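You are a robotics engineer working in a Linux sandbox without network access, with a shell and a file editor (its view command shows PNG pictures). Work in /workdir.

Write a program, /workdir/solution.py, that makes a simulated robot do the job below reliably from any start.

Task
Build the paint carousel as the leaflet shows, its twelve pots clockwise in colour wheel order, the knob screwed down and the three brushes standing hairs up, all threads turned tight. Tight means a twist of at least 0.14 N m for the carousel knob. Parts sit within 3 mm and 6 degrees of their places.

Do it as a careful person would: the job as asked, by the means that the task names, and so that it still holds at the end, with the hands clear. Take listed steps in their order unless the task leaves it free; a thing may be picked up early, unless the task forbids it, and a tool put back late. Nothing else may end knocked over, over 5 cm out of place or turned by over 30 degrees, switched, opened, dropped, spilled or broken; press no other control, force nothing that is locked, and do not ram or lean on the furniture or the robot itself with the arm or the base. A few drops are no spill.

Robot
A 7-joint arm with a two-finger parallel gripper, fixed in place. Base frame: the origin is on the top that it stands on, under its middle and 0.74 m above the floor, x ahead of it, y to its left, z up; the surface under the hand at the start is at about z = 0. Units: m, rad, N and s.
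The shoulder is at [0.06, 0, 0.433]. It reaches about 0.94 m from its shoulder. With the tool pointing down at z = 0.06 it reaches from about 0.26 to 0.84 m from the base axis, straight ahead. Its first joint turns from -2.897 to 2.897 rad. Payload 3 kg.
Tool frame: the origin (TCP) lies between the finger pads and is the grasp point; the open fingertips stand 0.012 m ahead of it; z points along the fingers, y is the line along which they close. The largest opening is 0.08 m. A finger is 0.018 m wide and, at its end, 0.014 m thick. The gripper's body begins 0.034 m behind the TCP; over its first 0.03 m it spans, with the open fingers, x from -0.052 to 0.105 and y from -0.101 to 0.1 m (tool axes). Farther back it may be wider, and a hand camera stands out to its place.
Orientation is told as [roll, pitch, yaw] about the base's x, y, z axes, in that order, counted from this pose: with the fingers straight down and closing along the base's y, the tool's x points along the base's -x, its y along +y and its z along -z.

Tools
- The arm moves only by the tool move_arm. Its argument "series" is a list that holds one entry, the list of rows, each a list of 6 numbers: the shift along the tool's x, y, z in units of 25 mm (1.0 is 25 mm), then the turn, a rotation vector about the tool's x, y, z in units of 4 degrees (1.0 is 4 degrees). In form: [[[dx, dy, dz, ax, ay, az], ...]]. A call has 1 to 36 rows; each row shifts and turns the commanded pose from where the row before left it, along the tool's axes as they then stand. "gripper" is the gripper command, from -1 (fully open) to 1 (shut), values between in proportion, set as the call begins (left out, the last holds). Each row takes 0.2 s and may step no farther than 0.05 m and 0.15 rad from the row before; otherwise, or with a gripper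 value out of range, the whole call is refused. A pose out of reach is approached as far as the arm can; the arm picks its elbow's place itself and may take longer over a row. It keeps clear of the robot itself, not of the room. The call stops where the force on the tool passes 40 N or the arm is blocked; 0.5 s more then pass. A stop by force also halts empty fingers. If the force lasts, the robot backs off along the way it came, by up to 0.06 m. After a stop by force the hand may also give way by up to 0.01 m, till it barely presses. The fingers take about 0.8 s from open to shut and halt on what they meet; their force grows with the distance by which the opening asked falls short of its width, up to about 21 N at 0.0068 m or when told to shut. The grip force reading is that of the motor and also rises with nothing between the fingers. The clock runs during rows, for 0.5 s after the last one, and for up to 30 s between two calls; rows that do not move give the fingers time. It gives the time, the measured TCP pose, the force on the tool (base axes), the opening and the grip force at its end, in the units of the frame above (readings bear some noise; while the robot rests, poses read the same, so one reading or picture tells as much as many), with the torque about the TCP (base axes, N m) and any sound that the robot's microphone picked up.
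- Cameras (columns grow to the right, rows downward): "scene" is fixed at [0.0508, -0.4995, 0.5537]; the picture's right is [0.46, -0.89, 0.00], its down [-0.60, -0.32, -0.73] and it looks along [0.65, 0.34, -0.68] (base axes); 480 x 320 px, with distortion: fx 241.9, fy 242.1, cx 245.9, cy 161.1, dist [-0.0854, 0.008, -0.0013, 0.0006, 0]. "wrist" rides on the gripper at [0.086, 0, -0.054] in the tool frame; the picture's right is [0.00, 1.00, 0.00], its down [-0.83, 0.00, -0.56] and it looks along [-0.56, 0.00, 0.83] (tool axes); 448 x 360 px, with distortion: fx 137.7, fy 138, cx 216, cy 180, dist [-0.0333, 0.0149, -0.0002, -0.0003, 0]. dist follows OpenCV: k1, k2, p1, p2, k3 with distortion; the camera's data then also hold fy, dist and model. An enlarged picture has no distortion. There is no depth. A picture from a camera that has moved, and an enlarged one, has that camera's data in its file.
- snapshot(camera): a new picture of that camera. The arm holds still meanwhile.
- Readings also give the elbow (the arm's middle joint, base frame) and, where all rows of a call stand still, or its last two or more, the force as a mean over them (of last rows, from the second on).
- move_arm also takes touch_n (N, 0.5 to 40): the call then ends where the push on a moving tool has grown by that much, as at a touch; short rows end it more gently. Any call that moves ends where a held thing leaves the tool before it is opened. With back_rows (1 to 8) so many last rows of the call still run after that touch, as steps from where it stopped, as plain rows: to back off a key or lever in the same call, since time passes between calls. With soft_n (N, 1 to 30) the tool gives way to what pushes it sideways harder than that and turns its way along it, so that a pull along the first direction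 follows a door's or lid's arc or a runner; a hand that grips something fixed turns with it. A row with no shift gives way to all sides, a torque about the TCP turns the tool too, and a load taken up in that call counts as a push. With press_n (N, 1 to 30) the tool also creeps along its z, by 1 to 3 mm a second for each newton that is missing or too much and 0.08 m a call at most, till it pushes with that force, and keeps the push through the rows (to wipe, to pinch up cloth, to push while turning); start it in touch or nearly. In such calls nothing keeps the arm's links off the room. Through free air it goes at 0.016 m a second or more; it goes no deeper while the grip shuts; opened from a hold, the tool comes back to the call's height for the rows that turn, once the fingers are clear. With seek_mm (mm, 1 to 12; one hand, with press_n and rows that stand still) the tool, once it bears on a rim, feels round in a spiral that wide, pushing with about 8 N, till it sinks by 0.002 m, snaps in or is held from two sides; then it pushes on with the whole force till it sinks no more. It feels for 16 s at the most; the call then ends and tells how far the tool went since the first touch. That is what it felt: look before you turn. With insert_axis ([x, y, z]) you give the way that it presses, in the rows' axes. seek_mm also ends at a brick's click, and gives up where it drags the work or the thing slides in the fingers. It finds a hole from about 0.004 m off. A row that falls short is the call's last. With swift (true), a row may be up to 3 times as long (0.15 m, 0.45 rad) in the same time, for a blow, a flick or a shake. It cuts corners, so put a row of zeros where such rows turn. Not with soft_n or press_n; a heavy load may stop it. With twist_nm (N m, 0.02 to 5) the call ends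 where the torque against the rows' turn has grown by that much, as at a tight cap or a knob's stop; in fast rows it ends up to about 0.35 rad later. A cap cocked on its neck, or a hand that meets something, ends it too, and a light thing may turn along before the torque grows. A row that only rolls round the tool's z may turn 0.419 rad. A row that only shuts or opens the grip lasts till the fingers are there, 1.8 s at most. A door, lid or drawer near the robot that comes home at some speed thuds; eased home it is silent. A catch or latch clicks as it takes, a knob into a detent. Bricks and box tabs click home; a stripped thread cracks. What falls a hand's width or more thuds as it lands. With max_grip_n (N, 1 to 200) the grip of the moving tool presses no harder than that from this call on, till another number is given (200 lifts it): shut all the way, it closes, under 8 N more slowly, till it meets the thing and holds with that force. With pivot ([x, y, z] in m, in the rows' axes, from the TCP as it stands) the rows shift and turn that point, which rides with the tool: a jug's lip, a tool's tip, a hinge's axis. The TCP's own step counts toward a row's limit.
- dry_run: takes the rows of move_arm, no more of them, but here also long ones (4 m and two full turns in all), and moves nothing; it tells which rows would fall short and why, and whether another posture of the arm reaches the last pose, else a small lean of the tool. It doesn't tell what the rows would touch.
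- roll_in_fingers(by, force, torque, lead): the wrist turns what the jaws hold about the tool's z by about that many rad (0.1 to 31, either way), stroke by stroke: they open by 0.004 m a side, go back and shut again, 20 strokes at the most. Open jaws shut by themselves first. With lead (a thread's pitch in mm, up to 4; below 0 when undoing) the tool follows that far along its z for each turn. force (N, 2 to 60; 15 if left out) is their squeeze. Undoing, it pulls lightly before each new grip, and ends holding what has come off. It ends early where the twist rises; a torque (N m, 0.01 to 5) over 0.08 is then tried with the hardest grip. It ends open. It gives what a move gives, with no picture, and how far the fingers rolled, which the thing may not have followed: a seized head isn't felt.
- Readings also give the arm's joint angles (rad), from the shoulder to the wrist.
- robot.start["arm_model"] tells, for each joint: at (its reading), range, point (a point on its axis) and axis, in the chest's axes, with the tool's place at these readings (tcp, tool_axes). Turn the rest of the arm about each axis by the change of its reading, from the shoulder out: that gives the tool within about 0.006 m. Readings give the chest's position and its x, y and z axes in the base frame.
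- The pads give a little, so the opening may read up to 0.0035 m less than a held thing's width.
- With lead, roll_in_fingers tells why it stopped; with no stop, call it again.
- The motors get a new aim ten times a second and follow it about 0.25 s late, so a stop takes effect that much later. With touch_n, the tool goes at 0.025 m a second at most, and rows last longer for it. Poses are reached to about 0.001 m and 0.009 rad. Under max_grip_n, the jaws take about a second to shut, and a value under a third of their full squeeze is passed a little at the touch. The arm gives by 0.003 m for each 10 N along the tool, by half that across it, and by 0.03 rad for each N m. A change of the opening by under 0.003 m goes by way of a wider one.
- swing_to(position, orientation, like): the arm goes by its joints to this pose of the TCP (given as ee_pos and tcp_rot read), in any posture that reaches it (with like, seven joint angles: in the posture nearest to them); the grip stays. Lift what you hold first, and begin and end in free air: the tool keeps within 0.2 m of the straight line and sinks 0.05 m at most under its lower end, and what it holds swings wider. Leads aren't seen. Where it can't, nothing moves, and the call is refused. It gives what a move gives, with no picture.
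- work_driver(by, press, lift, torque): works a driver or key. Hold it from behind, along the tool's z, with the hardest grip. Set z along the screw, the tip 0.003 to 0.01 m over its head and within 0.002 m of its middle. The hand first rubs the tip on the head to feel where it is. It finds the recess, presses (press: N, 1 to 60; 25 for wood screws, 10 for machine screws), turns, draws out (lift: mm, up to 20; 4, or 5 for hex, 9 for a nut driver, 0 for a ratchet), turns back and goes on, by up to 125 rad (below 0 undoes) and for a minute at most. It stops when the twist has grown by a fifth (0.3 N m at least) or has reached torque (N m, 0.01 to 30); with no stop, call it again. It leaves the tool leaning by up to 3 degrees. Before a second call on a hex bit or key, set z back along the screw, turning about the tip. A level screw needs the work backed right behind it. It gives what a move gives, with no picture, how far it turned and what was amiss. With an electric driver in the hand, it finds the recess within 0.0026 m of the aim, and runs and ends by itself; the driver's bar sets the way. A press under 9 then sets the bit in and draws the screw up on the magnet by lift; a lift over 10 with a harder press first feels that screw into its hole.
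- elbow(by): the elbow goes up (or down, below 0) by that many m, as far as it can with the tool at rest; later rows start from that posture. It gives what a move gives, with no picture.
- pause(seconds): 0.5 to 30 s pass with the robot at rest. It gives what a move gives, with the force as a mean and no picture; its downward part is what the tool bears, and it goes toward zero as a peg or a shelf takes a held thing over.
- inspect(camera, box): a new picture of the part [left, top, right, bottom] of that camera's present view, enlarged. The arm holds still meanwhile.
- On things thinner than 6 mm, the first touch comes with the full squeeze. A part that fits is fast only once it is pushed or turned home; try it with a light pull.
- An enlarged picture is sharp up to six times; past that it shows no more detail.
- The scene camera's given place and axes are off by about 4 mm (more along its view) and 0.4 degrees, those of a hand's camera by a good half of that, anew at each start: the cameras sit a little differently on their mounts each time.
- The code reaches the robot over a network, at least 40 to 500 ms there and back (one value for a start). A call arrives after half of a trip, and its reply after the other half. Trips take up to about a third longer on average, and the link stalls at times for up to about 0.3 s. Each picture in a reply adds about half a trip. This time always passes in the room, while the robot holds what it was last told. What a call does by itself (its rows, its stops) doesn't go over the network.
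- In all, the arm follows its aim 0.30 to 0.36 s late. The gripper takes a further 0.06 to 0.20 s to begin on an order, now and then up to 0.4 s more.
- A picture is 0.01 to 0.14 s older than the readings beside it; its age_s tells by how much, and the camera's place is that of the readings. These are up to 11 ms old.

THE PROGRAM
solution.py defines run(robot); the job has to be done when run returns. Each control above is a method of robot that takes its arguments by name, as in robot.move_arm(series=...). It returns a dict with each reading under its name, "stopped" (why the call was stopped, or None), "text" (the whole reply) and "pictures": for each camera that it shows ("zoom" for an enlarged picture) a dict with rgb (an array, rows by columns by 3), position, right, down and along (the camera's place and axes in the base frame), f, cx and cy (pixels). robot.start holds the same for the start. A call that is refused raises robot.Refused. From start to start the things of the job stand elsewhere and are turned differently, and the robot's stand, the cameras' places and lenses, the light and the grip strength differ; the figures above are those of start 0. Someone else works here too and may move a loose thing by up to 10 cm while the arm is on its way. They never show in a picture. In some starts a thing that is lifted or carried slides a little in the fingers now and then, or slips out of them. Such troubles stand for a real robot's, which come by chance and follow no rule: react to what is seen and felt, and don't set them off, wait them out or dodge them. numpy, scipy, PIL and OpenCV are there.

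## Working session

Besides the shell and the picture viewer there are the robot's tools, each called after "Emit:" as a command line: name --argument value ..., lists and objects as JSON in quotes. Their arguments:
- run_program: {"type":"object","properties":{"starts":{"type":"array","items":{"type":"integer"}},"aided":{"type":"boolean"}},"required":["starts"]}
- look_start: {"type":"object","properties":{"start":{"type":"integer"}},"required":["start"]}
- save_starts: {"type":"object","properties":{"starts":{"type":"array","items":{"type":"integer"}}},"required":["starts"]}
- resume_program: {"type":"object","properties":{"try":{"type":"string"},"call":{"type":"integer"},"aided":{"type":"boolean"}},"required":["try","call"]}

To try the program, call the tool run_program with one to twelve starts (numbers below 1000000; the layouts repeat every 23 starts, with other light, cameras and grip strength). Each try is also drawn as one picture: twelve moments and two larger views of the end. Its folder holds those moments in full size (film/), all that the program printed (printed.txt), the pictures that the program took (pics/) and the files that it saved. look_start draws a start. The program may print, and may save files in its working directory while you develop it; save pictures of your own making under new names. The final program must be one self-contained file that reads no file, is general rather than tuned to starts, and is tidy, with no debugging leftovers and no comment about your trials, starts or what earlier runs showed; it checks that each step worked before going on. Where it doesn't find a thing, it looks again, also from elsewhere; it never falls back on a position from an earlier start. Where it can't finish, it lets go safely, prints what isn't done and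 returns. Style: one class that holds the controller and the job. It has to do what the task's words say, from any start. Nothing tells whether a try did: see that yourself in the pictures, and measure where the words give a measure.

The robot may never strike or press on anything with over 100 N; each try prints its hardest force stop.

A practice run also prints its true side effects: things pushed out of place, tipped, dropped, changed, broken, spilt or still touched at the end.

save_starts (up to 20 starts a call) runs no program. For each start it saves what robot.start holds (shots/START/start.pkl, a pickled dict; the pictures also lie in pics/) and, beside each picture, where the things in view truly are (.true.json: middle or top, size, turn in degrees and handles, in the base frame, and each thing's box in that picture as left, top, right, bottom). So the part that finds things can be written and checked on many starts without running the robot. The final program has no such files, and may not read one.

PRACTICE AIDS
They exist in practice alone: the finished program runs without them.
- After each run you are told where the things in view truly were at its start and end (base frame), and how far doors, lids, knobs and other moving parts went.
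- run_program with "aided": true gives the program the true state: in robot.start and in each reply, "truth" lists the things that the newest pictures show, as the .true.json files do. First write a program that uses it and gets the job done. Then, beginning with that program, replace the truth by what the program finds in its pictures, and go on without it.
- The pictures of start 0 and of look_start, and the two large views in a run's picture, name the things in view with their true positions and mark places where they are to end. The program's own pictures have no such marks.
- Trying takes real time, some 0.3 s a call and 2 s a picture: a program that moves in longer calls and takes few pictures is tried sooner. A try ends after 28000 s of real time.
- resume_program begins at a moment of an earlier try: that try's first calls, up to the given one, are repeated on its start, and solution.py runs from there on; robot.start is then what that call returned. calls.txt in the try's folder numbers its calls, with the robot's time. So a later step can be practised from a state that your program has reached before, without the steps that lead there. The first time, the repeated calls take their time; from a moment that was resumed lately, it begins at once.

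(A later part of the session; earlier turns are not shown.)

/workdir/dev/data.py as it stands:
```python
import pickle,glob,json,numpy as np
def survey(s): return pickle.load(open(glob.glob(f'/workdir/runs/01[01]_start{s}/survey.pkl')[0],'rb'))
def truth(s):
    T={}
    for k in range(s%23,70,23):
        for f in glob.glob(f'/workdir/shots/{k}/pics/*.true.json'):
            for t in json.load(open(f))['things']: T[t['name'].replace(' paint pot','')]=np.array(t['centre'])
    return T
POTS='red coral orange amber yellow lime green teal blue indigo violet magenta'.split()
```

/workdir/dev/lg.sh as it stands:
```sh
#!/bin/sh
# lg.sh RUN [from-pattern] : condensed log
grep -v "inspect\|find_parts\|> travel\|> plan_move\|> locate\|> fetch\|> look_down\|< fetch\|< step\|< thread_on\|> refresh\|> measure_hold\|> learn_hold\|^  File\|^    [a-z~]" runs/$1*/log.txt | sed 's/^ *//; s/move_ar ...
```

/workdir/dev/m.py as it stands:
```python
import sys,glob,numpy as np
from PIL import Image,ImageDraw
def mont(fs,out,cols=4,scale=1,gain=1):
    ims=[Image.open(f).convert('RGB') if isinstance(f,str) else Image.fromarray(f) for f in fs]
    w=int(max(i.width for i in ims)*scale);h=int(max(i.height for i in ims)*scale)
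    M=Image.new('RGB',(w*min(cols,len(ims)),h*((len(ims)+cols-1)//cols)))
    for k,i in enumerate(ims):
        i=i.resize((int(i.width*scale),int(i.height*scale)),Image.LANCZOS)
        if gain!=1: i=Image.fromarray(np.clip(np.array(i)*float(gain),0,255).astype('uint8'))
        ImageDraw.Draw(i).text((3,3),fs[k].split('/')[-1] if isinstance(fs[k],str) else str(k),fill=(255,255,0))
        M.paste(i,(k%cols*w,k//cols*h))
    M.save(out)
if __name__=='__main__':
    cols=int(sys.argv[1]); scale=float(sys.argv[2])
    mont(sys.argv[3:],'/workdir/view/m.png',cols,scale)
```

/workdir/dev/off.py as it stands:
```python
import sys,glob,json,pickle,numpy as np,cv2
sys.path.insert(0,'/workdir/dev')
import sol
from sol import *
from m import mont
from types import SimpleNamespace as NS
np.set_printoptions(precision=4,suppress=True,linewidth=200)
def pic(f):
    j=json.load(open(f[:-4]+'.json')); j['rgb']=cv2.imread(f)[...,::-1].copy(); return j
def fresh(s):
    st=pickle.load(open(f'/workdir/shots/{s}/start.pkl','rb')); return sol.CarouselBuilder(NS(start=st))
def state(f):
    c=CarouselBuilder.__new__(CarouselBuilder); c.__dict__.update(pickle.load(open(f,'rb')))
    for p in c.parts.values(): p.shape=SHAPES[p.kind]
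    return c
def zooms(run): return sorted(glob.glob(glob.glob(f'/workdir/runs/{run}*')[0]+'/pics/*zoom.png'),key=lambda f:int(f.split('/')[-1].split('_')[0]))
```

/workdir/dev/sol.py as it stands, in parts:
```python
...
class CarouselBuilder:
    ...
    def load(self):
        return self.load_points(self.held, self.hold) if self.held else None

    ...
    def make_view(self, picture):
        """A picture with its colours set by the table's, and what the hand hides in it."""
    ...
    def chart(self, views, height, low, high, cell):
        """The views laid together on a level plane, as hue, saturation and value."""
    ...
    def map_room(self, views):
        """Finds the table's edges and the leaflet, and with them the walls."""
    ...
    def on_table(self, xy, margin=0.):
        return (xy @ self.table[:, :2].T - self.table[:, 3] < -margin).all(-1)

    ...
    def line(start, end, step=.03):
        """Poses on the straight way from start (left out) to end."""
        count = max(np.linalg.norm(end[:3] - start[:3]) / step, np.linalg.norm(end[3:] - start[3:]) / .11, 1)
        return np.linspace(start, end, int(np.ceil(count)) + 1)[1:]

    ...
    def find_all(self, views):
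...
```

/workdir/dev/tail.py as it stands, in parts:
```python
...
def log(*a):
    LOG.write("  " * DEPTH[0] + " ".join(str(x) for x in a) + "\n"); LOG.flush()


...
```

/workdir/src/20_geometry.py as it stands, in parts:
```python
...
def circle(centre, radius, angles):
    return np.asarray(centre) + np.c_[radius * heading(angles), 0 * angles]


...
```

Emit:
run_program --starts '[10,0,1]' --aided true

```text
start 10: the program ran to its end; ended at 333 s after 212 calls; force stops 0; side effects: none; picture: runs/024_start10/film.png
truly, at the start (base frame, m): carousel foot middle [0.383, 0.489, 0.074], turned -12.0 degrees; bronze washer middle [0.237, 0.478, 0.014], turned -71.0 degrees; pot turntable middle [0.3, 0.784, 0.024], turned 20.0 degrees; red paint pot middle [0.21, 0.104, 0.023], turned -41.0 degrees; coral paint pot middle [0.321, -0.018, 0.023], turned -153.0 degrees; orange paint pot middle [0.149, 0.442, 0.023], turned -104.0 degrees; amber paint pot middle [0.62, 0.105, 0.023], turned -163.0 degrees; yellow paint pot middle [0.534, -0.052, 0.023], turned 116.0 degrees; lime paint pot middle [0.341, 0.074, 0.023], turned 94.0 degrees; green paint pot middle [0.354, 0.283, 0.023], turned -97.0 degrees; teal paint pot middle [0.404, 0.014, 0.023], turned 177.0 degrees; blue paint pot middle [0.542, 0.123, 0.023], turned -114.0 degrees; indigo paint pot middle [0.446, -0.048, 0.023], turned -98.0 degrees; violet paint pot middle [0.108, 0.382, 0.023], turned -138.0 degrees; magenta paint pot middle [0.428, 0.246, 0.023], turned 82.0 degrees; spacer sleeve middle [0.066, 0.502, 0.01], turned -168.0 degrees
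truly, at the end (base frame, m): carousel foot middle [0.383, 0.489, 0.074], turned -12.0 degrees; pot turntable middle [0.383, 0.489, 0.051], turned -143.0 degrees; red paint pot middle [0.484, 0.501, 0.054], turned -86.0 degrees; coral paint pot middle [0.474, 0.449, 0.054], turned 99.0 degrees; orange paint pot middle [0.442, 0.408, 0.054], turned 89.0 degrees; amber paint pot middle [0.62, 0.105, 0.023], turned -163.0 degrees; yellow paint pot middle [0.534, -0.052, 0.023], turned 116.0 degrees; green paint pot middle [0.354, 0.283, 0.023], turned -97.0 degrees; blue paint pot middle [0.542, 0.123, 0.023], turned -114.0 degrees; violet paint pot middle [0.108, 0.382, 0.023], turned -138.0 degrees; magenta paint pot middle [0.428, 0.246, 0.023], turned 82.0 degrees; spacer sleeve middle [0.066, 0.502, 0.01], turned -168.0 degrees; brush block middle [0.278, 0.329, 0.02], turned 97.0 degrees; stencil brush middle [0.477, 0.133, 0.08], turned -90.0 degrees; stencil brush middle [0.477, 0.037, 0.08], turned -90.0 degrees; carousel knob middle [0.172, 0.547, 0.01], turned -5.0 degrees
, in travel
    raise RuntimeError("there is no clear way for the arm")
RuntimeError: there is no clear way for the arm

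start 0: the program ran to its end; ended at 41 s after 32 calls; force stops 0; side effects: none; picture: runs/024_start0/film.png
truly, at the start (base frame, m): carousel foot middle [0.583, 0.042, 0.074], turned 143.0 degrees; bronze washer middle [0.498, 0.292, 0.014], turned -122.0 degrees; pot turntable middle [0.681, 0.431, 0.024], turned 63.0 degrees; red paint pot middle [0.452, -0.007, 0.023], turned -112.0 degrees; coral paint pot middle [0.126, -0.32, 0.023], turned 92.0 degrees; orange paint pot middle [0.337, 0.085, 0.023], turned -108.0 degrees; amber paint pot middle [0.257, -0.402, 0.023], turned 137.0 degrees; yellow paint pot middle [0.301, -0.244, 0.023], turned 110.0 degrees; lime paint pot middle [0.301, 0.022, 0.023], turned -151.0 degrees; green paint pot middle [0.48, -0.108, 0.023], turned 104.0 degrees; teal paint pot middle [0.351, -0.118, 0.023], turned -89.0 degrees; blue paint pot middle [0.341, -0.038, 0.023], turned 6.0 degrees; indigo paint pot middle [0.369, -0.199, 0.023], turned -98.0 degrees; violet paint pot middle [0.252, -0.101, 0.023], turned 42.0 degrees; magenta paint pot middle [0.452, -0.386, 0.023], turned -83.0 degrees; spacer sleeve middle [0.445, 0.145, 0.01], turned 120.0 degrees
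truly, at the end (base frame, m): carousel foot middle [0.583, 0.042, 0.074], turned 143.0 degrees; pot turntable middle [0.681, 0.431, 0.024], turned 63.0 degrees; coral paint pot middle [0.126, -0.32, 0.023], turned 92.0 degrees; orange paint pot middle [0.337, 0.085, 0.023], turned -108.0 degrees; amber paint pot middle [0.257, -0.402, 0.023], turned 137.0 degrees; yellow paint pot middle [0.262, -0.307, 0.023], turned 105.0 degrees; lime paint pot middle [0.301, 0.022, 0.023], turned -151.0 degrees; teal paint pot middle [0.351, -0.118, 0.023], turned -89.0 degrees; blue paint pot middle [0.341, -0.038, 0.023], turned 6.0 degrees; indigo paint pot middle [0.369, -0.199, 0.023], turned -98.0 degrees; violet paint pot middle [0.252, -0.101, 0.023], turned 42.0 degrees; magenta paint pot middle [0.452, -0.386, 0.023], turned -83.0 degrees; brush block middle [0.214, -0.209, 0.02], turned 125.0 degrees; stencil brush middle [0.507, -0.212, 0.08], turned -149.0 degrees; stencil brush middle [0.466, -0.237, 0.08], turned -149.0 degrees; stencil brush middle [0.425, -0.262, 0.08], turned -149.0 degrees
imeError("the brush block was not seen from enough sides")
RuntimeError: the brush block was not seen from enough sides

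start 1: the program ran to its end; ended at 16 s after 25 calls; force stops 0; side effects: none; picture: runs/024_start1/film.png
truly, at the start (base frame, m): carousel foot middle [0.34, 0.492, 0.074], turned -4.0 degrees; bronze washer middle [0.21, 0.558, 0.014], turned -92.0 degrees; pot turntable middle [0.257, 0.755, 0.024], turned 103.0 degrees; red paint pot middle [0.516, -0.036, 0.023], turned 104.0 degrees; coral paint pot middle [0.582, 0.071, 0.023], turned 12.0 degrees; orange paint pot middle [0.314, 0.347, 0.023], turned -114.0 degrees; amber paint pot middle [0.353, 0.237, 0.023], turned 22.0 degrees; yellow paint pot middle [0.204, 0.152, 0.023], turned 98.0 degrees; lime paint pot middle [0.372, 0.157, 0.023], turned 153.0 degrees; green paint pot middle [0.259, 0.27, 0.023], turned 176.0 degrees; teal paint pot middle [0.335, -0.017, 0.023], turned -42.0 degrees; blue paint pot middle [0.383, -0.096, 0.023], turned 179.0 degrees; indigo paint pot middle [0.428, 0.237, 0.023], turned -67.0 degrees; violet paint pot middle [0.398, -0.004, 0.023], turned -158.0 degrees; magenta paint pot middle [0.251, -0.023, 0.023], turned -18.0 degrees; spacer sleeve middle [0.175, 0.483, 0.01], turned 82.0 degrees
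truly, at the end (base frame, m): carousel foot middle [0.34, 0.492, 0.074], turned -4.0 degrees; bronze washer middle [0.21, 0.558, 0.014], turned -92.0 degrees; pot turntable middle [0.257, 0.755, 0.024], turned 103.0 degrees; red paint pot middle [0.516, -0.036, 0.023], turned 104.0 degrees; coral paint pot middle [0.582, 0.071, 0.023], turned 12.0 degrees; orange paint pot middle [0.314, 0.347, 0.023], turned -114.0 degrees; amber paint pot middle [0.353, 0.237, 0.023], turned 22.0 degrees; yellow paint pot middle [0.204, 0.152, 0.023], turned 98.0 degrees; lime paint pot middle [0.372, 0.157, 0.023], turned 153.0 degrees; green paint pot middle [0.259, 0.27, 0.023], turned 176.0 degrees; teal paint pot middle [0.335, -0.017, 0.023], turned -42.0 degrees; blue paint pot middle [0.383, -0.096, 0.023], turned 179.0 degrees; indigo paint pot middle [0.428, 0.237, 0.023], turned -67.0 degrees; violet paint pot middle [0.398, -0.004, 0.023], turned -158.0 degrees; magenta paint pot middle [0.251, -0.023, 0.023], turned -18.0 degrees; spacer sleeve middle [0.175, 0.483, 0.01], turned 82.0 degrees
imeError("the brush block was not seen from enough sides")
RuntimeError: the brush block was not seen from enough sides
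```

```bash
cd /workdir; for s in 10 0 1; do echo == $s; grep -c . runs/024_start$s/log.txt; grep "> step\|^ *! " runs/024_start$s/log.txt | sed 's/^ *//' | awk '/^!/{if(!f)print; f=1; next} {printf "%s ",$3; f=0}'; done
```

```text
== 10
685
washer turntable red coral orange amber ! travel RuntimeError('there is no clear way for the arm')
== 0
144
! look_down RuntimeError('the camera cannot get a view from above')
== 1
98
! look_down RuntimeError('the camera cannot get a view from above')
```

```bash
cd /workdir; sh dev/lg.sh 024_start10 "> step turntable" 175 | grep -v "^> measure_post\|^> thread\|^< take\|^fit locate" | head -150
```

```text
> step turntable
#66 t=94 rows=5 {} [0.416, 0.5406, 0.22] F [-0.1, -1.0, -0.7] w 0.0682 0.0  
> follow_moves
< follow_moves False  
fit measure_post [0.3827 0.4886] support 0.96
< measure_post  [0.3827 0.4886] TRUE@69 {'centre': [0.383, 0.489, 0.074], 'yaw': -12.0, 'tilt': 0, 'foot_top_z': [0.0, 0.147]} 
> make_room
> take turntable [0.3827 0.4886] 0.0270 [0.7200,0.8500,0.4500,0.2500,0,-0.2500,-0.4500]
< plan_move plan([0.3013 0.7818 0.036  3.872  0.85  ] cost 0.37 nfull 1 nempty 1)  
#70 t=97 rows=3 {gripper:-0.3000} [0.4165, 0.5406, 0.2206] F [-0.06, -0.14, 0.1] w 0.052 0.0  
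#71 t=103 rows=28 {} [0.3014, 0.7819, 0.0885] F [0.1, 0.5, 0.2] w 0.052 0.1  
#72 t=104 rows=2 {} [0.3011, 0.7819, 0.0836] F [1.2, 0.6, 0.3] w 0.052 0.1  
> follow_moves
< follow_moves False  
< locate [0.2993 0.7836]  TRUE@74 {'centre': [0.3, 0.784, 0.024], 'yaw': 20.0, 'tilt': 0, 'foot_top_z': [0.0, 0.048]} 
#75 t=106 rows=2 {} [0.2992, 0.7834, 0.0831] F [0.3, -0.1, 0.4] w 0.052 0.0  
#76 t=109 rows=6 {touch_n:4.0000} [0.2993, 0.783, 0.0354] F [-0.9, 0.4, 0.6] w 0.052 0.1  
#77 t=110 rows=2 {} [0.2995, 0.7841, 0.0357] F [0.1, -1.6, 0.2] w 0.052 0.1  
#78 t=113 rows=3 {gripper:1.0000} [0.2996, 0.784, 0.0357] F [-0.04, -0.05, 0.17] w 0.0353 41.2  
fit learn_hold [ 0.0007 -0.0002] support 0.81
< learn_hold  hold([ 0.0007 -0.0002  0.0357] 0.846) TRUE@79 {'centre': [0.3, 0.784, 0.024], 'yaw': 20.0, 'tilt': 0, 'foot_top_z': [0.0, 0.048]} ES
#80 t=115 rows=3 {} [0.2989, 0.7832, 0.0425] F [-0.2, 0.2, -3.5] w 0.0353 40.6  
#81 t=117 rows=4 {} [0.2994, 0.7841, 0.1039] F [0.1, 0.4, -3.3] w 0.0353 40.6  
> bring [0.3827 0.4886] 0.0270
#82 t=119 rows=4 {} [0.2996, 0.7837, 0.185] F [0.2, -0.4, -3.7] w 0.0353 41.2  
#83 t=125 rows=27 {} [0.3824, 0.4879, 0.2254] F [0.1, -0.7, -3.7] w 0.0353 40.8  
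fit measure_hold [ 0.0008 -0.0002] support 0.87
< measure_hold False hold([ 0.0007 -0.0002  0.0357] 0.846) TRUE@84 {'centre': [0.383, 0.488, 0.214], 'yaw': -141.0, 'tilt': 0, 'foot_top_z': [0.189, 0.238]} ES
< bring plan([0.3827 0.4886 0.0627 1.057  0.846 ] cost 1.02 nfull 1 nempty 1)  
> insert [0.3827 0.4886] 1.0570 0.1470 0.0060
#85 t=128 rows=8 {touch_n:4.0000} [0.3825, 0.4892, 0.1941] F [-0.6, 0.1, -4.0] w 0.0353 41.0  
#86 t=129 rows=3 {touch_n:4.0000} [0.3836, 0.4888, 0.1878] F [-0.3, 0.0, -3.7] w 0.0353 41.0  
fit measure_hold [ 0.0008 -0.0002] support 0.86
< measure_hold False hold([ 0.0007 -0.0002  0.0357] 0.846) TRUE@87 {'centre': [0.384, 0.489, 0.176], 'yaw': -142.0, 'tilt': 0, 'foot_top_z': [0.151, 0.201]} ES
#88 t=132 rows=8 {touch_n:4.0000} [0.3826, 0.4899, 0.1758] F [-0.2, 0.1, -2.5] w 0.0353 41.0  
> lower 0.0270 True
#89 t=134 rows=23 {touch_n:6.0000} [0.383, 0.4893, 0.1543] F [0.2, -2.5, -3.0] w 0.0353 41.0 STOP row 6 touch
#90 t=136 rows=19 {touch_n:6.0000} [0.3829, 0.4892, 0.1212] F [0.1, -3.8, -5.3] w 0.0353 40.6 STOP row 9 touch
#91 t=139 rows=12 {touch_n:6.0000} [0.3831, 0.4889, 0.0678] F [1.3, -3.6, -2.6] w 0.0353 40.9  
#92 t=140 rows=6 {touch_n:3.0000} [0.3827, 0.4891, 0.0662] F [0.7, -3.4, -5.1] w 0.0353 40.9 STOP row 3 touch
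> release plan([0.3827 0.4886 0.0627 1.057  0.846 ] cost 1.02 nfull 1 nempty 1) [0.3827 0.4886] 0.0270 mounted
#93 t=142 rows=3 {gripper:-0.3000} [0.3827, 0.4902, 0.0674] F [0.33, -0.4, -0.83] w 0.0516 0.1  
#94 t=143 rows=3 {} [0.3826, 0.4898, 0.0798] F [0.0, 0.2, -0.6] w 0.0516 0.2  
#95 t=145 rows=6 {} [0.3825, 0.4888, 0.2241] F [-0.2, -0.2, 0.2] w 0.0516 0.0  
> step red
> seat_pot red
> read_wheel
#96 t=148 rows=6 {} [0.416, 0.5419, 0.2204] F [0.5, 0.6, -0.4] w 0.0516 0.1  
> fit_turned view [arr(384, 3),arr(384, 3)] 0.5236
< fit_turned 0.1537  
fit read_wheel [0.3822 0.4881 0.1499] support 0.50
< read_wheel [view,[False False False False False False False False False False False False]] angle 0.1499 centre [0.3822 0.4881] 
> take red [0.4811 0.5031] 0.0330 [0,0.2500,-0.2500,0.4500,-0.4500,0.7200,0.8500,1.0000]
> move_aside red
> free_spots red [0.2107 0.1036]
< free_spots [[0.3   0.188],[-0.02   0.348],[0.36  0.168],[ 0.36  -0.112],[0.18  0.288],[0.04  0.308]]  
> take red [0.3   0.188] 0 [0,0.2500,-0.2500,0.4500,-0.4500,0.7200,0.8500,1.0000]
< plan_move plan([0.2107 0.1036 0.038  0.4977 0.72  ] cost 0.15 nfull 1 nempty 1)  
#98 t=150 rows=3 {gripper:-0.1500} [0.4172, 0.542, 0.2201] F [-0.06, -0.16, -0.08] w 0.0457 0.2  
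#99 t=155 rows=20 {} [0.2114, 0.1033, 0.0881] F [0.2, -0.4, 0.1] w 0.0457 0.1  
#100 t=156 rows=2 {} [0.2103, 0.1034, 0.0839] F [-1.1, -0.3, -0.1] w 0.0457 0.1  
> follow_moves
< follow_moves False  
< locate [0.209  0.1048]  TRUE@102 {'centre': [0.21, 0.104, 0.023], 'yaw': -41.0, 'tilt': 0, 'foot_top_z': [0.0, 0.046]} 
#103 t=158 rows=2 {} [0.2087, 0.1051, 0.0835] F [0.0, -0.3, 0.0] w 0.0457 0.0  
#104 t=161 rows=6 {touch_n:4.0000} [0.2086, 0.1043, 0.0389] F [0.1, -0.2, 0.2] w 0.0457 0.1  
#105 t=162 rows=2 {} [0.2093, 0.104, 0.0378] F [-0.2, -0.5, -0.8] w 0.0457 0.1  
#106 t=163 rows=2 {} [0.2094, 0.1052, 0.0378] F [0.3, -1.0, 0.1] w 0.0457 0.0  
#107 t=165 rows=3 {gripper:1.0000} [0.2094, 0.1052, 0.0378] F [0.22, -0.11, 0.18] w 0.0329 41.3  
fit learn_hold [ 0.0008 -0.0011] support 0.54
< learn_hold  hold([ 0.0008 -0.0011  0.0378] 0.721) TRUE@108 {'centre': [0.209, 0.105, 0.023], 'yaw': -41.0, 'tilt': 0, 'foot_top_z': [0.0, 0.046]} ES
#109 t=167 rows=3 {} [0.2085, 0.105, 0.0457] F [0.4, 0.1, -0.1] w 0.0329 40.8  
#110 t=168 rows=4 {} [0.2097, 0.105, 0.1064] F [-0.1, -0.2, 0.1] w 0.0329 41.3  
> put_down [[0.3   0.188],[-0.02   0.348],[0.36  0.168],[ 0.36  -0.112],[0.18  0.288],[0.04  0.308]]
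> bring [0.3   0.188] 0
#111 t=170 rows=2 {} [0.2097, 0.1049, 0.1124] F [0.0, 0.5, -0.3] w 0.0329 40.9  
#112 t=172 rows=6 {} [0.2991, 0.1893, 0.113] F [0.9, 0.3, -0.7] w 0.0329 41.1  
#113 t=173 rows=2 {} [0.3001, 0.188, 0.1058] F [-0.6, 0.7, -0.1] w 0.0329 40.5  
fit measure_hold [ 0.0008 -0.0011] support 0.55
fit measure_hold [ 0.0026 -0.0011  0.034   0.8116] support 0.60
fit measure_hold [ 0.0017 -0.0016  0.0357  0.8006] support 0.62
fit measure_hold [-0.0013 -0.0011  0.0434  0.7201] support 0.61
fit measure_hold [ 0.0061 -0.0012  0.0499  0.8807] support 0.46
fit measure_hold [ 0.0018 -0.0016  0.0357  0.798 ] support 0.76
< measure_hold True hold([ 0.0018 -0.0016  0.0357] 0.798) TRUE@114 {'centre': [0.3, 0.188, 0.091], 'yaw': -52.0, 'tilt': 0, 'foot_top_z': [0.068, 0.114]} ES
#115 t=174 rows=2 {} [0.3001, 0.187, 0.1122] F [-0.4, 0.0, -0.5] w 0.0329 41.1  
#116 t=178 rows=14 {} [0.2995, 0.1882, 0.1126] F [1.0, 0.3, -0.1] w 0.0329 41.3  
#117 t=179 rows=2 {} [0.301, 0.187, 0.1027] F [-0.2, 0.2, -0.8] w 0.0329 41.0  
fit measure_hold [ 0.0015 -0.0023] support 0.77
fit measure_hold [ 0.0033 -0.0007  0.0323  0.8013] support 0.48
fit measure_hold [ 0.0028 -0.0009  0.0334  0.7966] support 0.55
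fit measure_hold [ 0.0058 -0.0016  0.0477  0.878 ] support 0.44
fit measure_hold [ 0.0057 -0.0015  0.0454  0.8745] support 0.58
fit measure_hold [ 0.0017 -0.0018  0.0356  0.7974] support 0.80
< measure_hold False hold([ 0.0017 -0.0018  0.0356] 0.797) TRUE@118 {'centre': [0.301, 0.186, 0.088], 'yaw': 28.0, 'tilt': 5, 'foot_top_z': [0.063, 0.113]} ES
< bring plan([0.3    0.188  0.0357 1.6943 0.798 ] cost 0.17 nfull 1 nempty 1)  
> lower 0 True
#119 t=183 rows=14 {touch_n:6.0000} [0.3011, 0.1875, 0.0396] F [0.2, 0.7, -0.4] w 0.0329 41.4  
#120 t=185 rows=6 {touch_n:3.0000} [0.3011, 0.1879, 0.0389] F [-0.7, 0.9, 0.0] w 0.0329 41.0 STOP row 3 touch
> release plan([0.3    0.188  0.0357 1.6943 0.798 ] cost 0.17 nfull 1 nempty 1) [0.3   0.188] 0 loose
#121 t=186 rows=3 {gripper:-0.1500} [0.3011, 0.1877, 0.0389] F [-0.12, 0.26, 0.0] w 0.0462 0.0  
#122 t=188 rows=4 {} [0.301, 0.1876, 0.0507] F [-0.1, -0.5, -0.3] w 0.0462 0.0  
#123 t=189 rows=3 {} [0.3009, 0.1877, 0.0832] F [0.3, 0.5, -0.1] w 0.0462 0.0  
> take red [0.4811 0.5031] 0.0330 [0,0.2500,-0.2500,0.4500,-0.4500,0.7200,0.8500,1.0000]
< plan_move plan([0.3    0.188  0.038  1.6943 0.    ] cost 0.36 nfull 1 nempty 1)  
#124 t=191 rows=3 {gripper:-0.1500} [0.3009, 0.1877, 0.0831] F [0.1, -0.24, 0.06] w 0.0462 0.0  
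#125 t=192 rows=2 {} [0.3009, 0.1876, 0.0902] F [0.7, -0.2, -1.2] w 0.0462 0.1  
#126 t=195 rows=9 {} [0.3005, 0.1886, 0.0897] F [0.5, 0.8, -0.5] w 0.0462 0.0  
> swing [0.3    0.188  0.0902 1.6943 0.    ] [ 0.6651  0.4111 -0.      2.9044  0.0003 -0.174  -1.0295]
#127 swing_to t=197 rows=  [0.2998, 0.188, 0.0899] F [0.1, -0.2, 0.8] w 0.0462 0.1  
#128 pause t=198 rows= {seconds:0.5000} [0.2998, 0.1882, 0.0901] F [0.03, -0.05, -0.12] w 0.0462 0.1  
< swing True  
#129 t=199 rows=2 {} [0.2996, 0.1883, 0.0804] F [0.2, -1.1, -0.6] w 0.0462 0.1  
> follow_moves
< follow_moves False  
< locate [0.301  0.1831]  TRUE@131 {'centre': [0.302, 0.184, 0.023], 'yaw': 28.0, 'tilt': 0, 'foot_top_z': [0.0, 0.046]} 
#132 t=201 rows=2 {} [0.3008, 0.1831, 0.0803] F [0.2, -0.1, 0.3] w 0.0462 0.2  
#133 t=203 rows=6 {touch_n:4.0000} [0.302, 0.1827, 0.0368] F [-0.1, 0.2, 0.4] w 0.0462 0.0  
#134 t=205 rows=2 {} [0.3014, 0.1827, 0.038] F [-0.3, 0.2, 0.2] w 0.0462 0.0  
#135 t=206 rows=3 {gripper:1.0000} [0.3012, 0.1835, 0.0379] F [0.18, -0.05, 0.14] w 0.0329 41.0  
fit learn_hold [ 0.0017 -0.0001] support 0.55
< learn_hold  hold([ 0.0017 -0.0001  0.0379] 0.002) TRUE@136 {'centre': [0.301, 0.184, 0.023], 'yaw': 28.0, 'tilt': 0, 'foot_top_z': [0.0, 0.046]} ES
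#137 t=208 rows=3 {} [0.3006, 0.1832, 0.0459] F [0.2, 0.6, -1.2] w 0.0329 40.8  
#138 t=210 rows=4 {} [0.3013, 0.1821, 0.1069] F [0.7, 0.6, 0.5] w 0.0329 41.0  
> bring [0.4811 0.5031] 0.0330
#139 t=211 rows=3 {} [0.3009, 0.1821, 0.1375] F [0.0, 0.7, -0.9] w 0.0329 40.8  
#140 t=216 rows=19 {} [0.4791, 0.5044, 0.1388] F [0.2, 0.4, -0.6] w 0.0329 40.8  
#141 t=217 rows=2 {} [0.4814, 0.5025, 0.1214] F [-0.2, -0.4, -0.3] w 0.0329 40.8  
fit measure_hold [ 0.0017 -0.    ] support 0.93
< measure_hold False hold([ 0.0017 -0.0001  0.0379] 0.002) TRUE@142 {'centre': [0.482, 0.502, 0.107], 'yaw': -85.0, 'tilt': 0, 'foot_top_z': [0.083, 0.13]} ES
< bring plan([ 0.4811  0.5031  0.0709 -0.278   0.002 ] cost 0.11 nfull 1 nempty 1)  
> insert [0.4811 0.5031] -0.2780 0.0400 0.0050
#143 t=220 rows=8 {touch_n:4.0000} [0.4832, 0.5035, 0.0898] F [-0.5, 0.5, -0.8] w 0.0329 40.9  
#144 t=221 rows=3 {touch_n:4.0000} [0.4825, 0.5019, 0.0824] F [-0.1, -0.6, 0.3] w 0.0329 40.6  
fit measure_hold [ 0.0017 -0.0001] support 0.90
< measure_hold False hold([ 0.0017 -0.0001  0.0379] 0.002) TRUE@145 {'centre': [0.483, 0.502, 0.068], 'yaw': -85.0, 'tilt': 0, 'foot_top_z': [0.044, 0.091]} ES
#146 t=223 rows=7 {touch_n:4.0000} [0.4827, 0.5029, 0.0736] F [-2.3, 0.8, 2.8] w 0.0329 40.5  
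> lower 0.0310 True
#147 t=225 rows=6 {touch_n:3.0000} [0.4829, 0.5028, 0.0688] F [-2.1, -0.1, 1.4] w 0.0329 41.1 STOP row 6 touch
> release plan([ 0.4811  0.5031  0.0709 -0.278   0.002 ] cost 0.11 nfull 1 nempty 1) [0.4811 0.5031] 0.0330 mounted
#148 t=227 rows=3 {gripper:-0.1500} [0.4829, 0.5027, 0.0688] F [-0.1, 0.02, 0.03] w 0.0462 0.0  
#149 t=228 rows=3 {} [0.4827, 0.5024, 0.0803] F [0.5, 0.3, -0.7] w 0.0462 0.0  
#150 t=230 rows=3 {} [0.4837, 0.5025, 0.1212] F [-0.7, -0.2, 0.4] w 0.0462 0.2  
> read_wheel
#151 t=232 rows=5 {} [0.4432, 0.4723, 0.2198] F [-0.4, 0.6, -0.5] w 0.0462 0.0  
fit read_wheel [0.3835 0.4881 0.1305] support 0.46
< read_wheel [view,[ True False False False False False False False False False False False]] angle 0.1305 centre [0.3835 0.4881] 
< seat_pot   cpu 2.4
> step coral
> seat_pot coral
```

```bash
cd /workdir; for s in 0 1; do grep -v "inspect\|^  File" runs/024_start$s/log.txt | awk '/> find_all/{f=1} f' | sed 's/^ *//' | cut -c1-170 | head -36; done
```

```text
> find_all [view,view,view,view,view,view,view,view]
> find_rack [view,view,view,view,view,view,view,view]
< find_rack 0.9416  
> find_parts [view,view,view,view,view,view,view,view] [foot,turntable,block]
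< find_parts {foot:[[0.582 0.042],0.9645],turntable:[[0.678 0.428],0.9890],block:[[ 0.214 -0.212],0.8543]}  
> locate view turntable [0.678 0.428] 0
fit locate [0.6803 0.4299] support 0.53
< locate [0.6803 0.4299]  TRUE@25 {'centre': [0.681, 0.431, 0.024], 'size': [0.252, 0.252, 0.048], 'yaw': 63.0, 'tilt': 0, 'foot_top_z': [0.0, 0.048]} 
> locate view block [ 0.214 -0.212] 0
fit locate [ 0.2126 -0.2106] support 0.85
< locate [ 0.2126 -0.2106]  
> find_parts [view,view,view,view,view,view,view,view] [washer,red,coral,orange,amber,yellow,lime,green]
< find_parts {washer:[[0.496 0.29 ],0.9995],red:[[ 0.45  -0.008],0.8938],coral:[[ 0.126 -0.32 ],0.9966],orange:[[0.336 0.082],1.0000],amber:[[ 0.256 -0.4  ],0.9973],yello
> locate view washer [0.496 0.29 ] 0.0120
fit locate [0.498  0.2916] support 0.92
< locate [0.498  0.2916]  TRUE@25 {'centre': [0.498, 0.292, 0.014], 'size': [0.052, 0.052, 0.005], 'yaw': -122.0, 'tilt': 0, 'foot_top_z': [0.012, 0.017]} 
> locate view red [ 0.45  -0.008] 0
fit locate [ 0.452  -0.0076] support 0.71
< locate [ 0.452  -0.0076]  TRUE@25 {'centre': [0.452, -0.007, 0.023], 'size': [0.034, 0.034, 0.046], 'yaw': -112.0, 'tilt': 0, 'foot_top_z': [0.0, 0.046]} 
> locate view coral [ 0.126 -0.32 ] 0
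fit locate [ 0.1243 -0.3212] support 0.95
< locate [ 0.1243 -0.3212]  TRUE@25 {'centre': [0.126, -0.32, 0.023], 'size': [0.034, 0.034, 0.046], 'yaw': 92.0, 'tilt': 0, 'foot_top_z': [0.0, 0.046]} 
> locate view orange [0.336 0.082] 0
fit locate [0.3379 0.0838] support 0.55
< locate [0.3379 0.0838]  TRUE@25 {'centre': [0.337, 0.085, 0.023], 'size': [0.034, 0.034, 0.046], 'yaw': -108.0, 'tilt': 0, 'foot_top_z': [0.0, 0.046]} 
> locate view amber [ 0.256 -0.4  ] 0
fit locate [ 0.2572 -0.4032] support 0.87
< locate [ 0.2572 -0.4032]  TRUE@25 {'centre': [0.257, -0.402, 0.023], 'size': [0.034, 0.034, 0.046], 'yaw': 137.0, 'tilt': 0, 'foot_top_z': [0.0, 0.046]} 
> locate view yellow [ 0.3   -0.244] 0
fit locate [ 0.3008 -0.2448] support 0.44
< locate [ 0.3008 -0.2448]  TRUE@25 {'centre': [0.301, -0.244, 0.023], 'size': [0.034, 0.034, 0.046], 'yaw': 110.0, 'tilt': 0, 'foot_top_z': [0.0, 0.046]} 
> locate view lime [0.3  0.02] 0
fit locate [0.3009 0.0204] support 0.76
< locate [0.3009 0.0204]  TRUE@25 {'centre': [0.301, 0.022, 0.023], 'size': [0.034, 0.034, 0.046], 'yaw': -151.0, 'tilt': 0, 'foot_top_z': [0.0, 0.046]} 
> locate view green [ 0.474 -0.106] 0
fit locate [ 0.4789 -0.1093] support 0.64
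> find_all [view,view,view,view,view,view,view,view]
> find_rack [view,view,view,view,view,view,view,view]
< find_rack 0.7146  
> find_parts [view,view,view,view,view,view,view,view] [foot,turntable,block]
< find_parts {foot:[[-0.516 -0.02 ],0.4791],turntable:[[0.256 0.752],0.9679],block:[[0.142 0.394],0.8230]}  
> locate view turntable [0.256 0.752] 0
fit locate [0.2564 0.7538] support 0.79
< locate [0.2564 0.7538]  TRUE@25 {'centre': [0.257, 0.755, 0.024], 'size': [0.252, 0.252, 0.048], 'yaw': 103.0, 'tilt': 0, 'foot_top_z': [0.0, 0.048]} 
> locate view block [0.142 0.394] 0
fit locate [0.1423 0.3943] support 0.92
< locate [0.1423 0.3943]  
> find_parts [view,view,view,view,view,view,view,view] [washer,red,coral,orange,amber,yellow,lime,green]
< find_parts {washer:[[0.21  0.558],0.9846],yellow:[[0.206 0.152],0.7690],green:[[0.26  0.268],0.8974],magenta:[[ 0.254 -0.022],0.8370],sleeve:[[0.174 0.478],0.9652],knob
> locate view washer [0.21  0.558] 0.0120
fit locate [0.2096 0.5584] support 0.55
< locate [0.2096 0.5584]  TRUE@25 {'centre': [0.21, 0.558, 0.014], 'size': [0.052, 0.052, 0.005], 'yaw': -92.0, 'tilt': 0, 'foot_top_z': [0.012, 0.017]} 
> locate view yellow [0.206 0.152] 0
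fit locate [0.2057 0.1529] support 0.70
< locate [0.2057 0.1529]  TRUE@25 {'centre': [0.204, 0.152, 0.023], 'size': [0.034, 0.034, 0.046], 'yaw': 98.0, 'tilt': 0, 'foot_top_z': [0.0, 0.046]} 
> locate view green [0.26  0.268] 0
fit locate [0.2617 0.2728] support 0.73
< locate [0.2617 0.2728]  TRUE@25 {'centre': [0.259, 0.27, 0.023], 'size': [0.034, 0.034, 0.046], 'yaw': 176.0, 'tilt': 0, 'foot_top_z': [0.0, 0.046]} 
> locate view magenta [ 0.254 -0.022] 0
fit locate [ 0.2531 -0.0225] support 0.76
< locate [ 0.2531 -0.0225]  TRUE@25 {'centre': [0.251, -0.023, 0.023], 'size': [0.034, 0.034, 0.046], 'yaw': -18.0, 'tilt': 0, 'foot_top_z': [0.0, 0.046]} 
> locate view sleeve [0.174 0.478] 0
fit locate [0.1754 0.4831] support 0.93
< locate [0.1754 0.4831]  TRUE@25 {'centre': [0.175, 0.483, 0.01], 'size': [0.024, 0.024, 0.02], 'yaw': 82.0, 'tilt': 0, 'foot_top_z': [0.0, 0.02]} 
> locate view knob [0.252 0.374] 0
fit locate [0.2535 0.3743] support 0.82
< locate [0.2535 0.3743]  
< find_all   cpu 4.0
> calibrate
> look_down [0.1423 0.3943] 0.2700 0 0.1000 -1.5000
! look_down RuntimeError('the camera cannot get a view from above')
> look_down [0.1423 0.3943] 0.1700 0.3500 0 -0.5600
```

```bash
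cd /workdir; sh dev/lg.sh 024_start10 "> step amber" 150 | head -20;  grep -A3 "> step amber" -A40 runs/024_start10/log.txt | grep "> travel"; cd runs/024_start10; ls f*.jpg | tr '\n' ' '; cd ../..; python dev/m.py 4 0.62 runs/024_start10/f0{074,079,097,102,108,131,136,152}*.jpg
```

```text
> step amber
> seat_pot amber
> take amber [0.3937 0.389 ] 0.0330 [0,0.2500,-0.2500,0.4500,-0.4500,0.7200,0.8500,1.0000]
< plan_move plan([ 0.621   0.1031  0.038   0.5135 -0.25  ] cost 1.06 nfull 1 nempty 1)  
#212 t=333 rows=3 {gripper:-0.1500} [0.403, 0.5472, 0.2208] F [-0.02, -0.09, -0.05] w 0.0461 0.0  
! travel RuntimeError('there is no clear way for the arm')
! take RuntimeError('there is no clear way for the arm')
! fetch RuntimeError('there is no clear way for the arm')
! seat_pot RuntimeError('there is no clear way for the arm')
! step RuntimeError('there is no clear way for the arm')
! build RuntimeError('there is no clear way for the arm')
Traceback (most recent call last):
~~~~~~~~~^^^^^^^^^^^^^^^^^^^^
RuntimeError: there is no clear way for the arm

cpu total 14
          > travel [ 0.621   0.1031  0.082   0.5135 -0.25  ]
f0021_locate.jpg f0037_locate.jpg f0041_measure_post.jpg f0046_locate.jpg f0052_learn_hold.jpg f0057_measure_hold.jpg f0060_measure_hold.jpg f0069_measure_post.jpg f0074_locate.jpg f0079_learn_hold.jpg f0084_measure_hold.jpg f0087_measure_hold.jpg f0097_read_wheel.jpg f0102_locate.jpg f0108_learn_hold.jpg f0114_measure_hold.jpg f0118_measure_hold.jpg f0131_locate.jpg f0136_learn_hold.jpg f0142_measure_hold.jpg f0145_measure_hold.jpg f0152_read_wheel.jpg f0160_locate.jpg f0164_learn_hold.jpg f0173_measure_hold.jpg f0176_measure_hold.jpg f0184_read_wheel.jpg f0189_locate.jpg f0194_learn_hold.jpg f0200_measure_hold.jpg f0203_measure_hold.jpg f0211_read_wheel.jpg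 
```

View /workdir/view/m.png

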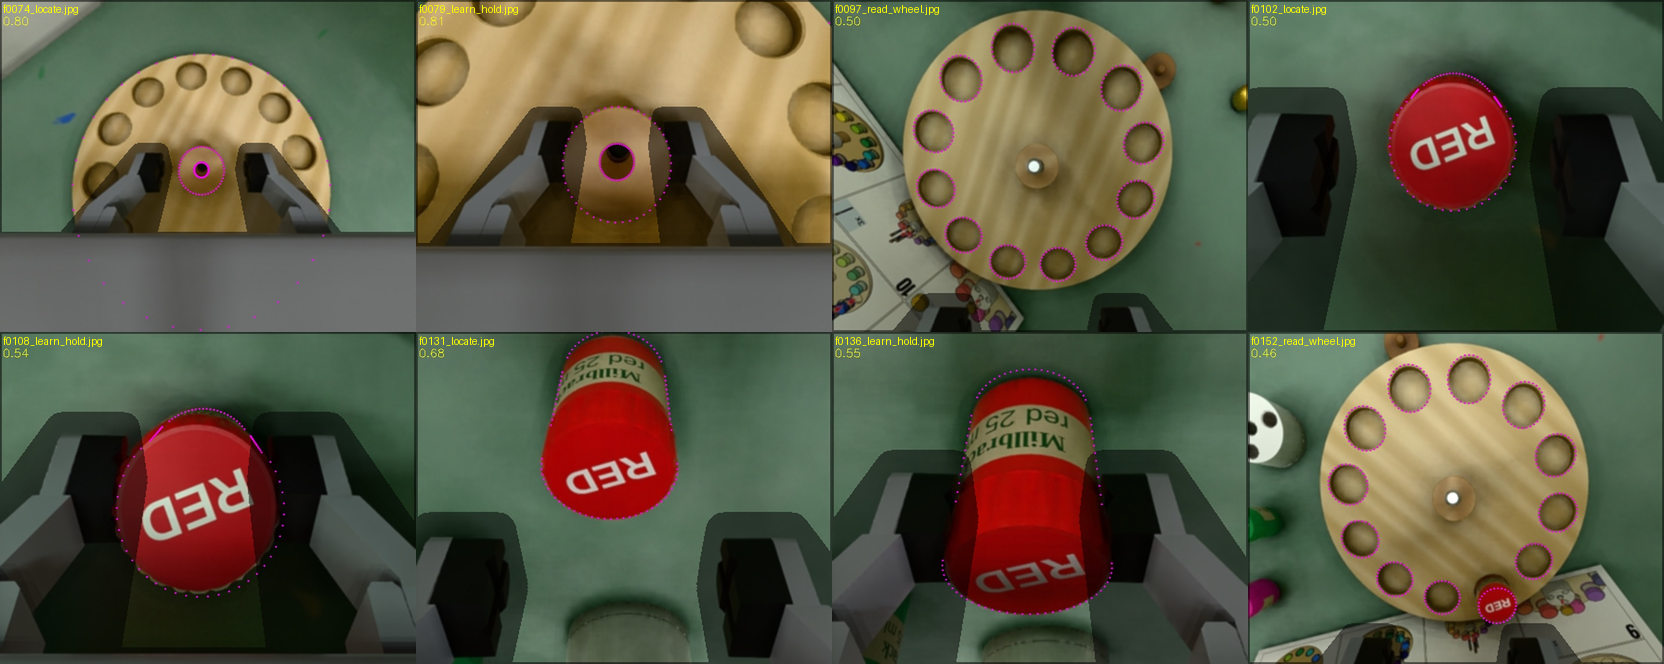

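```bash
cd /workdir; cat > dev/a3.py <<'EOF'
from off import *
def draw(c,V,cell=.004):
    ch=c.chart(V,0.0,(-.7,-1.2),(1.3,1.2),cell); im=np.clip(cv2.cvtColor(ch.hsv,cv2.COLOR_HSV2RGB),0,255).astype('uint8'); px=lambda xy:tuple(int(v) for v in (xy-np.array([-.7,-1.2]))/cell)
    im[~ch.seen]=0
    for n,p in c.parts.items():
        if p.xy is not None: cv2.circle(im,px(p.xy),int(p.shape.face[0]/cell)+2,{'knob':(255,0,0),'sleeve':(0,255,255),'block':(255,0,255)}.get(n,(255,255,255)),1)
    L=c.leaflet; cv2.line(im,px(L.middle-L.along*L.half),px(L.middle+L.along*L.half),(255,0,0),1)
    for w in c.walls:
        p=w[:2]*w[3]; d=np.array([-w[1],w[0]])*2; cv2.line(im,px(p-d),px(p+d),(0,255,255),1)
    t=np.uint8(c.on_table(ch.xy)); im[(cv2.dilate(t,np.ones((3,3)))-t)>0]=(255,255,0)
    return im[::-1].copy()
def survey_views(c,run):
    Z=[pic(f) for f in zooms(run)]; n=0
    while n<len(Z) and Z[n]['position'][2]>.5: n+=1
    return [c.make_view(p) for p in Z[:n]]
if __name__=='__main__':
    ims=[]
    for run in sys.argv[1:]:
        c=fresh(int(run.split('start')[1])%23); V=survey_views(c,run); c.map_room(V); c.find_all(V); ims.append(draw(c,V))
    mont(ims,'/workdir/view/m.png',4,.8 if len(ims)>3 else 1)
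EOF
python dev/a3.py 024_start1 024_start0 024_start10
```

```text
(no output)
```

View /workdir/view/m.png

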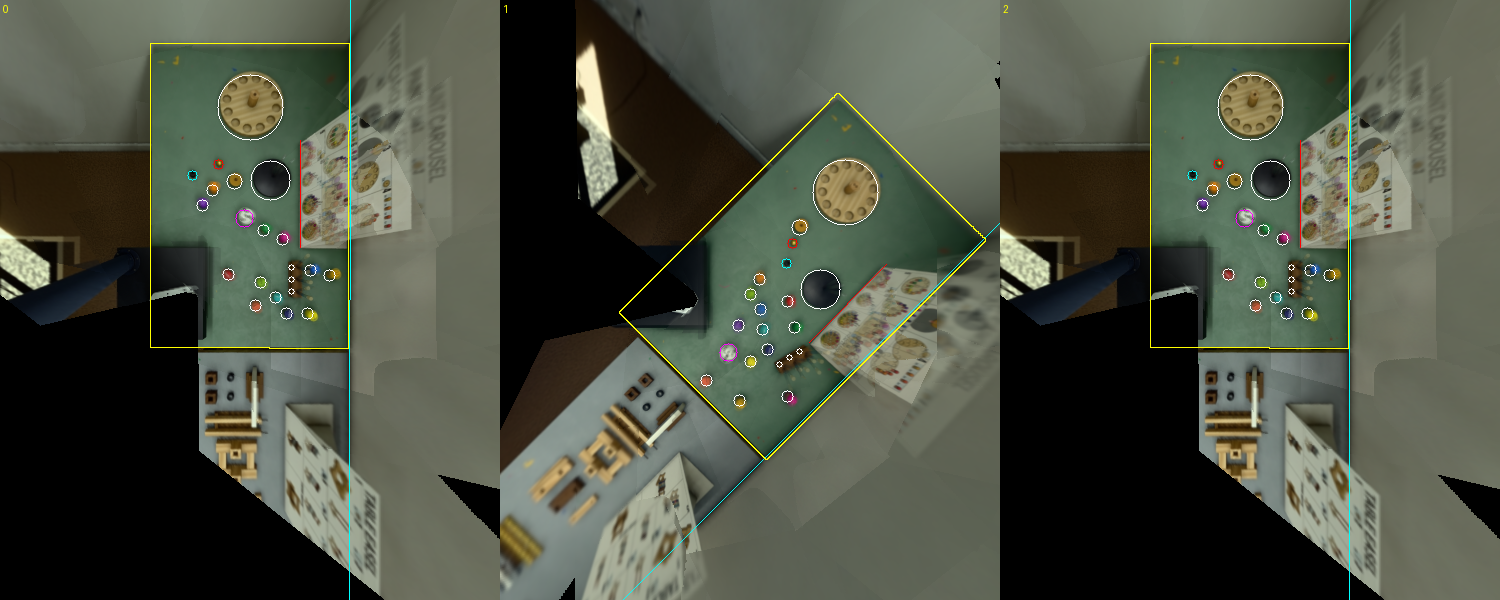

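```bash
cd /workdir; sed -i "s#glob.glob(f'/workdir/runs/{run}\*')\[0\]#sorted(glob.glob(f'/workdir/runs/{run}*'),key=len)[0]#" dev/off.py; sed -i 's#runs/$1\*/log.txt#$(ls -d runs/$1* | sort | head -1)/log.txt#' dev/lg.sh; python dev/a3.py 024_start1; cp view/m.png view/m1.png;  python dev/m.py 4 .6 $(ls runs/024_start1/pics/*zoom.png | awk 'NR%3==1') view/m1.png
```

```text
(no output)
```

View /workdir/view/m.png

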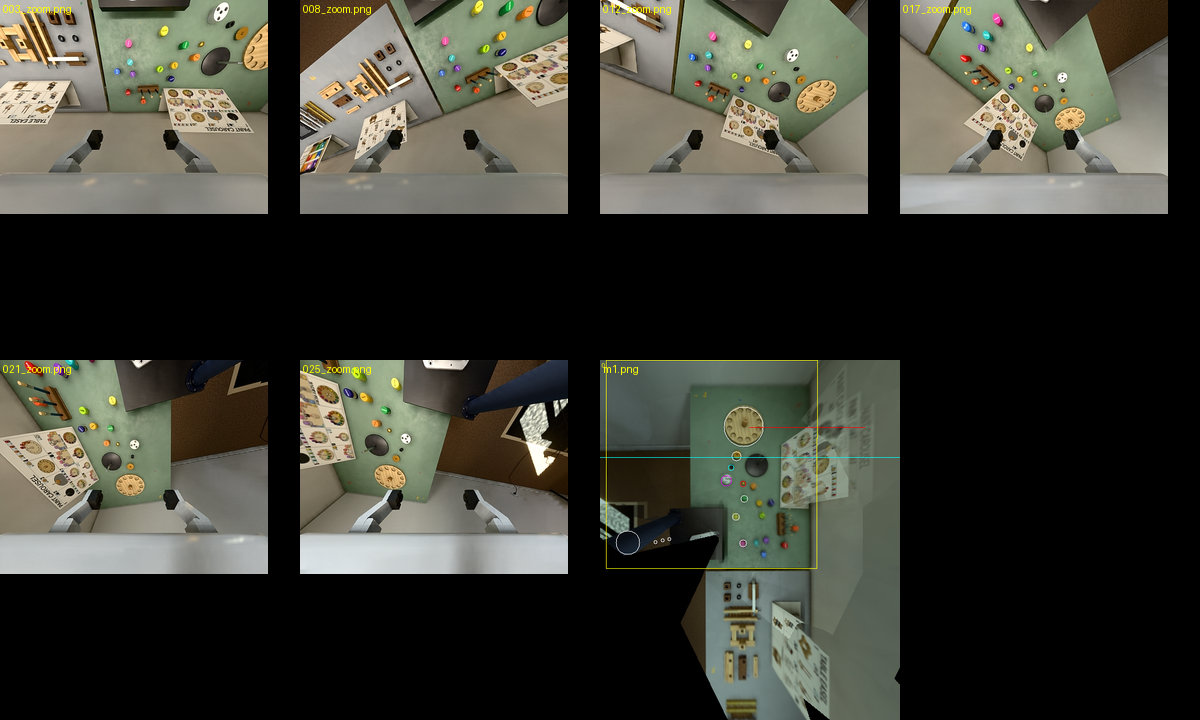

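```bash
cd /workdir; cat > dev/a4.py <<'EOF'
from off import *
import data
def st(rgb,cy=None):
    p=rgb[:270:3,::3].reshape(-1,3).astype(float)+1; p=p[(p[:,1]>25)&(p.max(1)<250)]
    g=np.log(p[:,1])-np.log(p[:,0]*p[:,2])/2; w=np.log(p[:,0]/p[:,2])
    t=(g>.14)&(g<.45)&(abs(w)<.5); o=(g<.1)&(g>-.1)&(abs(w)<.5)
    return '%.2f g%.2f±%.2f w%+.2f±%.2f v%3.0f | og%+.2f'%(t.mean(),np.median(g[t]),g[t].std(),np.median(w[t]),w[t].std(),np.median(p[t,1]),np.median(g[o]))
c=fresh(1)
for f in zooms('024_start1')[:9]:
    p=pic(f); c.make_view(p); print(st(p['rgb']),c.tint,c.gain)
for s in list(range(26))+[46]:
    print(s,st(pickle.load(open(f'/workdir/shots/{s}/start.pkl','rb'))['pictures']['wrist']['rgb']))
EOF
python dev/a4.py
```

```text
0.29 g0.18±0.05 w+0.12±0.07 v149 | og+0.03 [-0.1193 -0.2336] [0.6115 0.7226 0.7258]
0.51 g0.17±0.07 w+0.10±0.07 v162 | og+0.01 [-0.1193 -0.2336] [0.5862 0.6914 0.687 ]
0.45 g0.19±0.04 w+0.13±0.06 v122 | og+0.04 [-0.1193 -0.2336] [0.7522 0.8682 0.8911]
0.20 g0.18±0.04 w+0.11±0.07 v142 | og+0.03 [-0.1193 -0.2336] [0.6439 0.7619 0.7692]
0.50 g0.17±0.04 w+0.10±0.04 v140 | og+0.01 [-0.1193 -0.2336] [0.68   0.8    0.7965]
0.30 g0.18±0.04 w+0.12±0.05 v124 | og+0.02 [-0.1193 -0.2336] [0.7522 0.875  0.8911]
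0.38 g0.18±0.04 w+0.11±0.06 v146 | og+0.04 [-0.1193 -0.2336] [0.6439 0.7517 0.7563]
0.64 g0.16±0.05 w+0.10±0.05 v151 | og+0.01 [-0.1193 -0.2336] [0.6343 0.7517 0.7438]
0.57 g0.19±0.03 w+0.14±0.05 v118 | og+0.05 [-0.1193 -0.2336] [0.7944 0.9333 0.9574]
0 0.60 g0.20±0.04 w-0.21±0.07 v 88 | og+0.04
1 0.51 g0.18±0.03 w+0.12±0.06 v140 | og+0.04
2 0.49 g0.19±0.03 w+0.04±0.06 v130 | og+0.05
3 0.65 g0.20±0.04 w-0.01±0.05 v116 | og+0.05
4 0.50 g0.22±0.05 w-0.09±0.06 v 75 | og+0.04
5 0.51 g0.17±0.05 w-0.04±0.06 v113 | og+0.03
6 0.56 g0.17±0.04 w+0.16±0.05 v102 | og+0.03
7 0.62 g0.19±0.04 w+0.00±0.06 v103 | og+0.04
8 0.61 g0.19±0.04 w-0.05±0.06 v 98 | og+0.03
9 0.47 g0.18±0.04 w-0.13±0.07 v113 | og+0.04
10 0.37 g0.19±0.05 w-0.02±0.07 v103 | og+0.02
11 0.52 g0.16±0.04 w+0.12±0.05 v104 | og+0.02
12 0.56 g0.20±0.04 w+0.02±0.05 v 99 | og+0.04
13 0.53 g0.16±0.03 w+0.07±0.05 v156 | og+0.03
14 0.57 g0.23±0.05 w+0.00±0.07 v 95 | og+0.07
15 0.42 g0.19±0.04 w+0.00±0.06 v116 | og+0.03
16 0.59 g0.20±0.04 w+0.01±0.07 v105 | og+0.05
17 0.52 g0.17±0.04 w-0.02±0.06 v112 | og+0.03
18 0.56 g0.18±0.03 w-0.12±0.05 v105 | og+0.04
19 0.41 g0.17±0.05 w-0.05±0.06 v103 | og+0.02
20 0.50 g0.22±0.05 w+0.09±0.07 v112 | og+0.05
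21 0.49 g0.19±0.04 w-0.01±0.06 v 93 | og+0.04
22 0.42 g0.19±0.05 w-0.12±0.08 v 85 | og+0.03
23 0.52 g0.18±0.04 w-0.07±0.06 v100 | og+0.03
24 0.47 g0.19±0.05 w-0.03±0.06 v 99 | og+0.04
25 0.44 g0.19±0.03 w+0.00±0.06 v125 | og+0.05
46 0.36 g0.18±0.05 w-0.09±0.07 v107 | og+0.03
```

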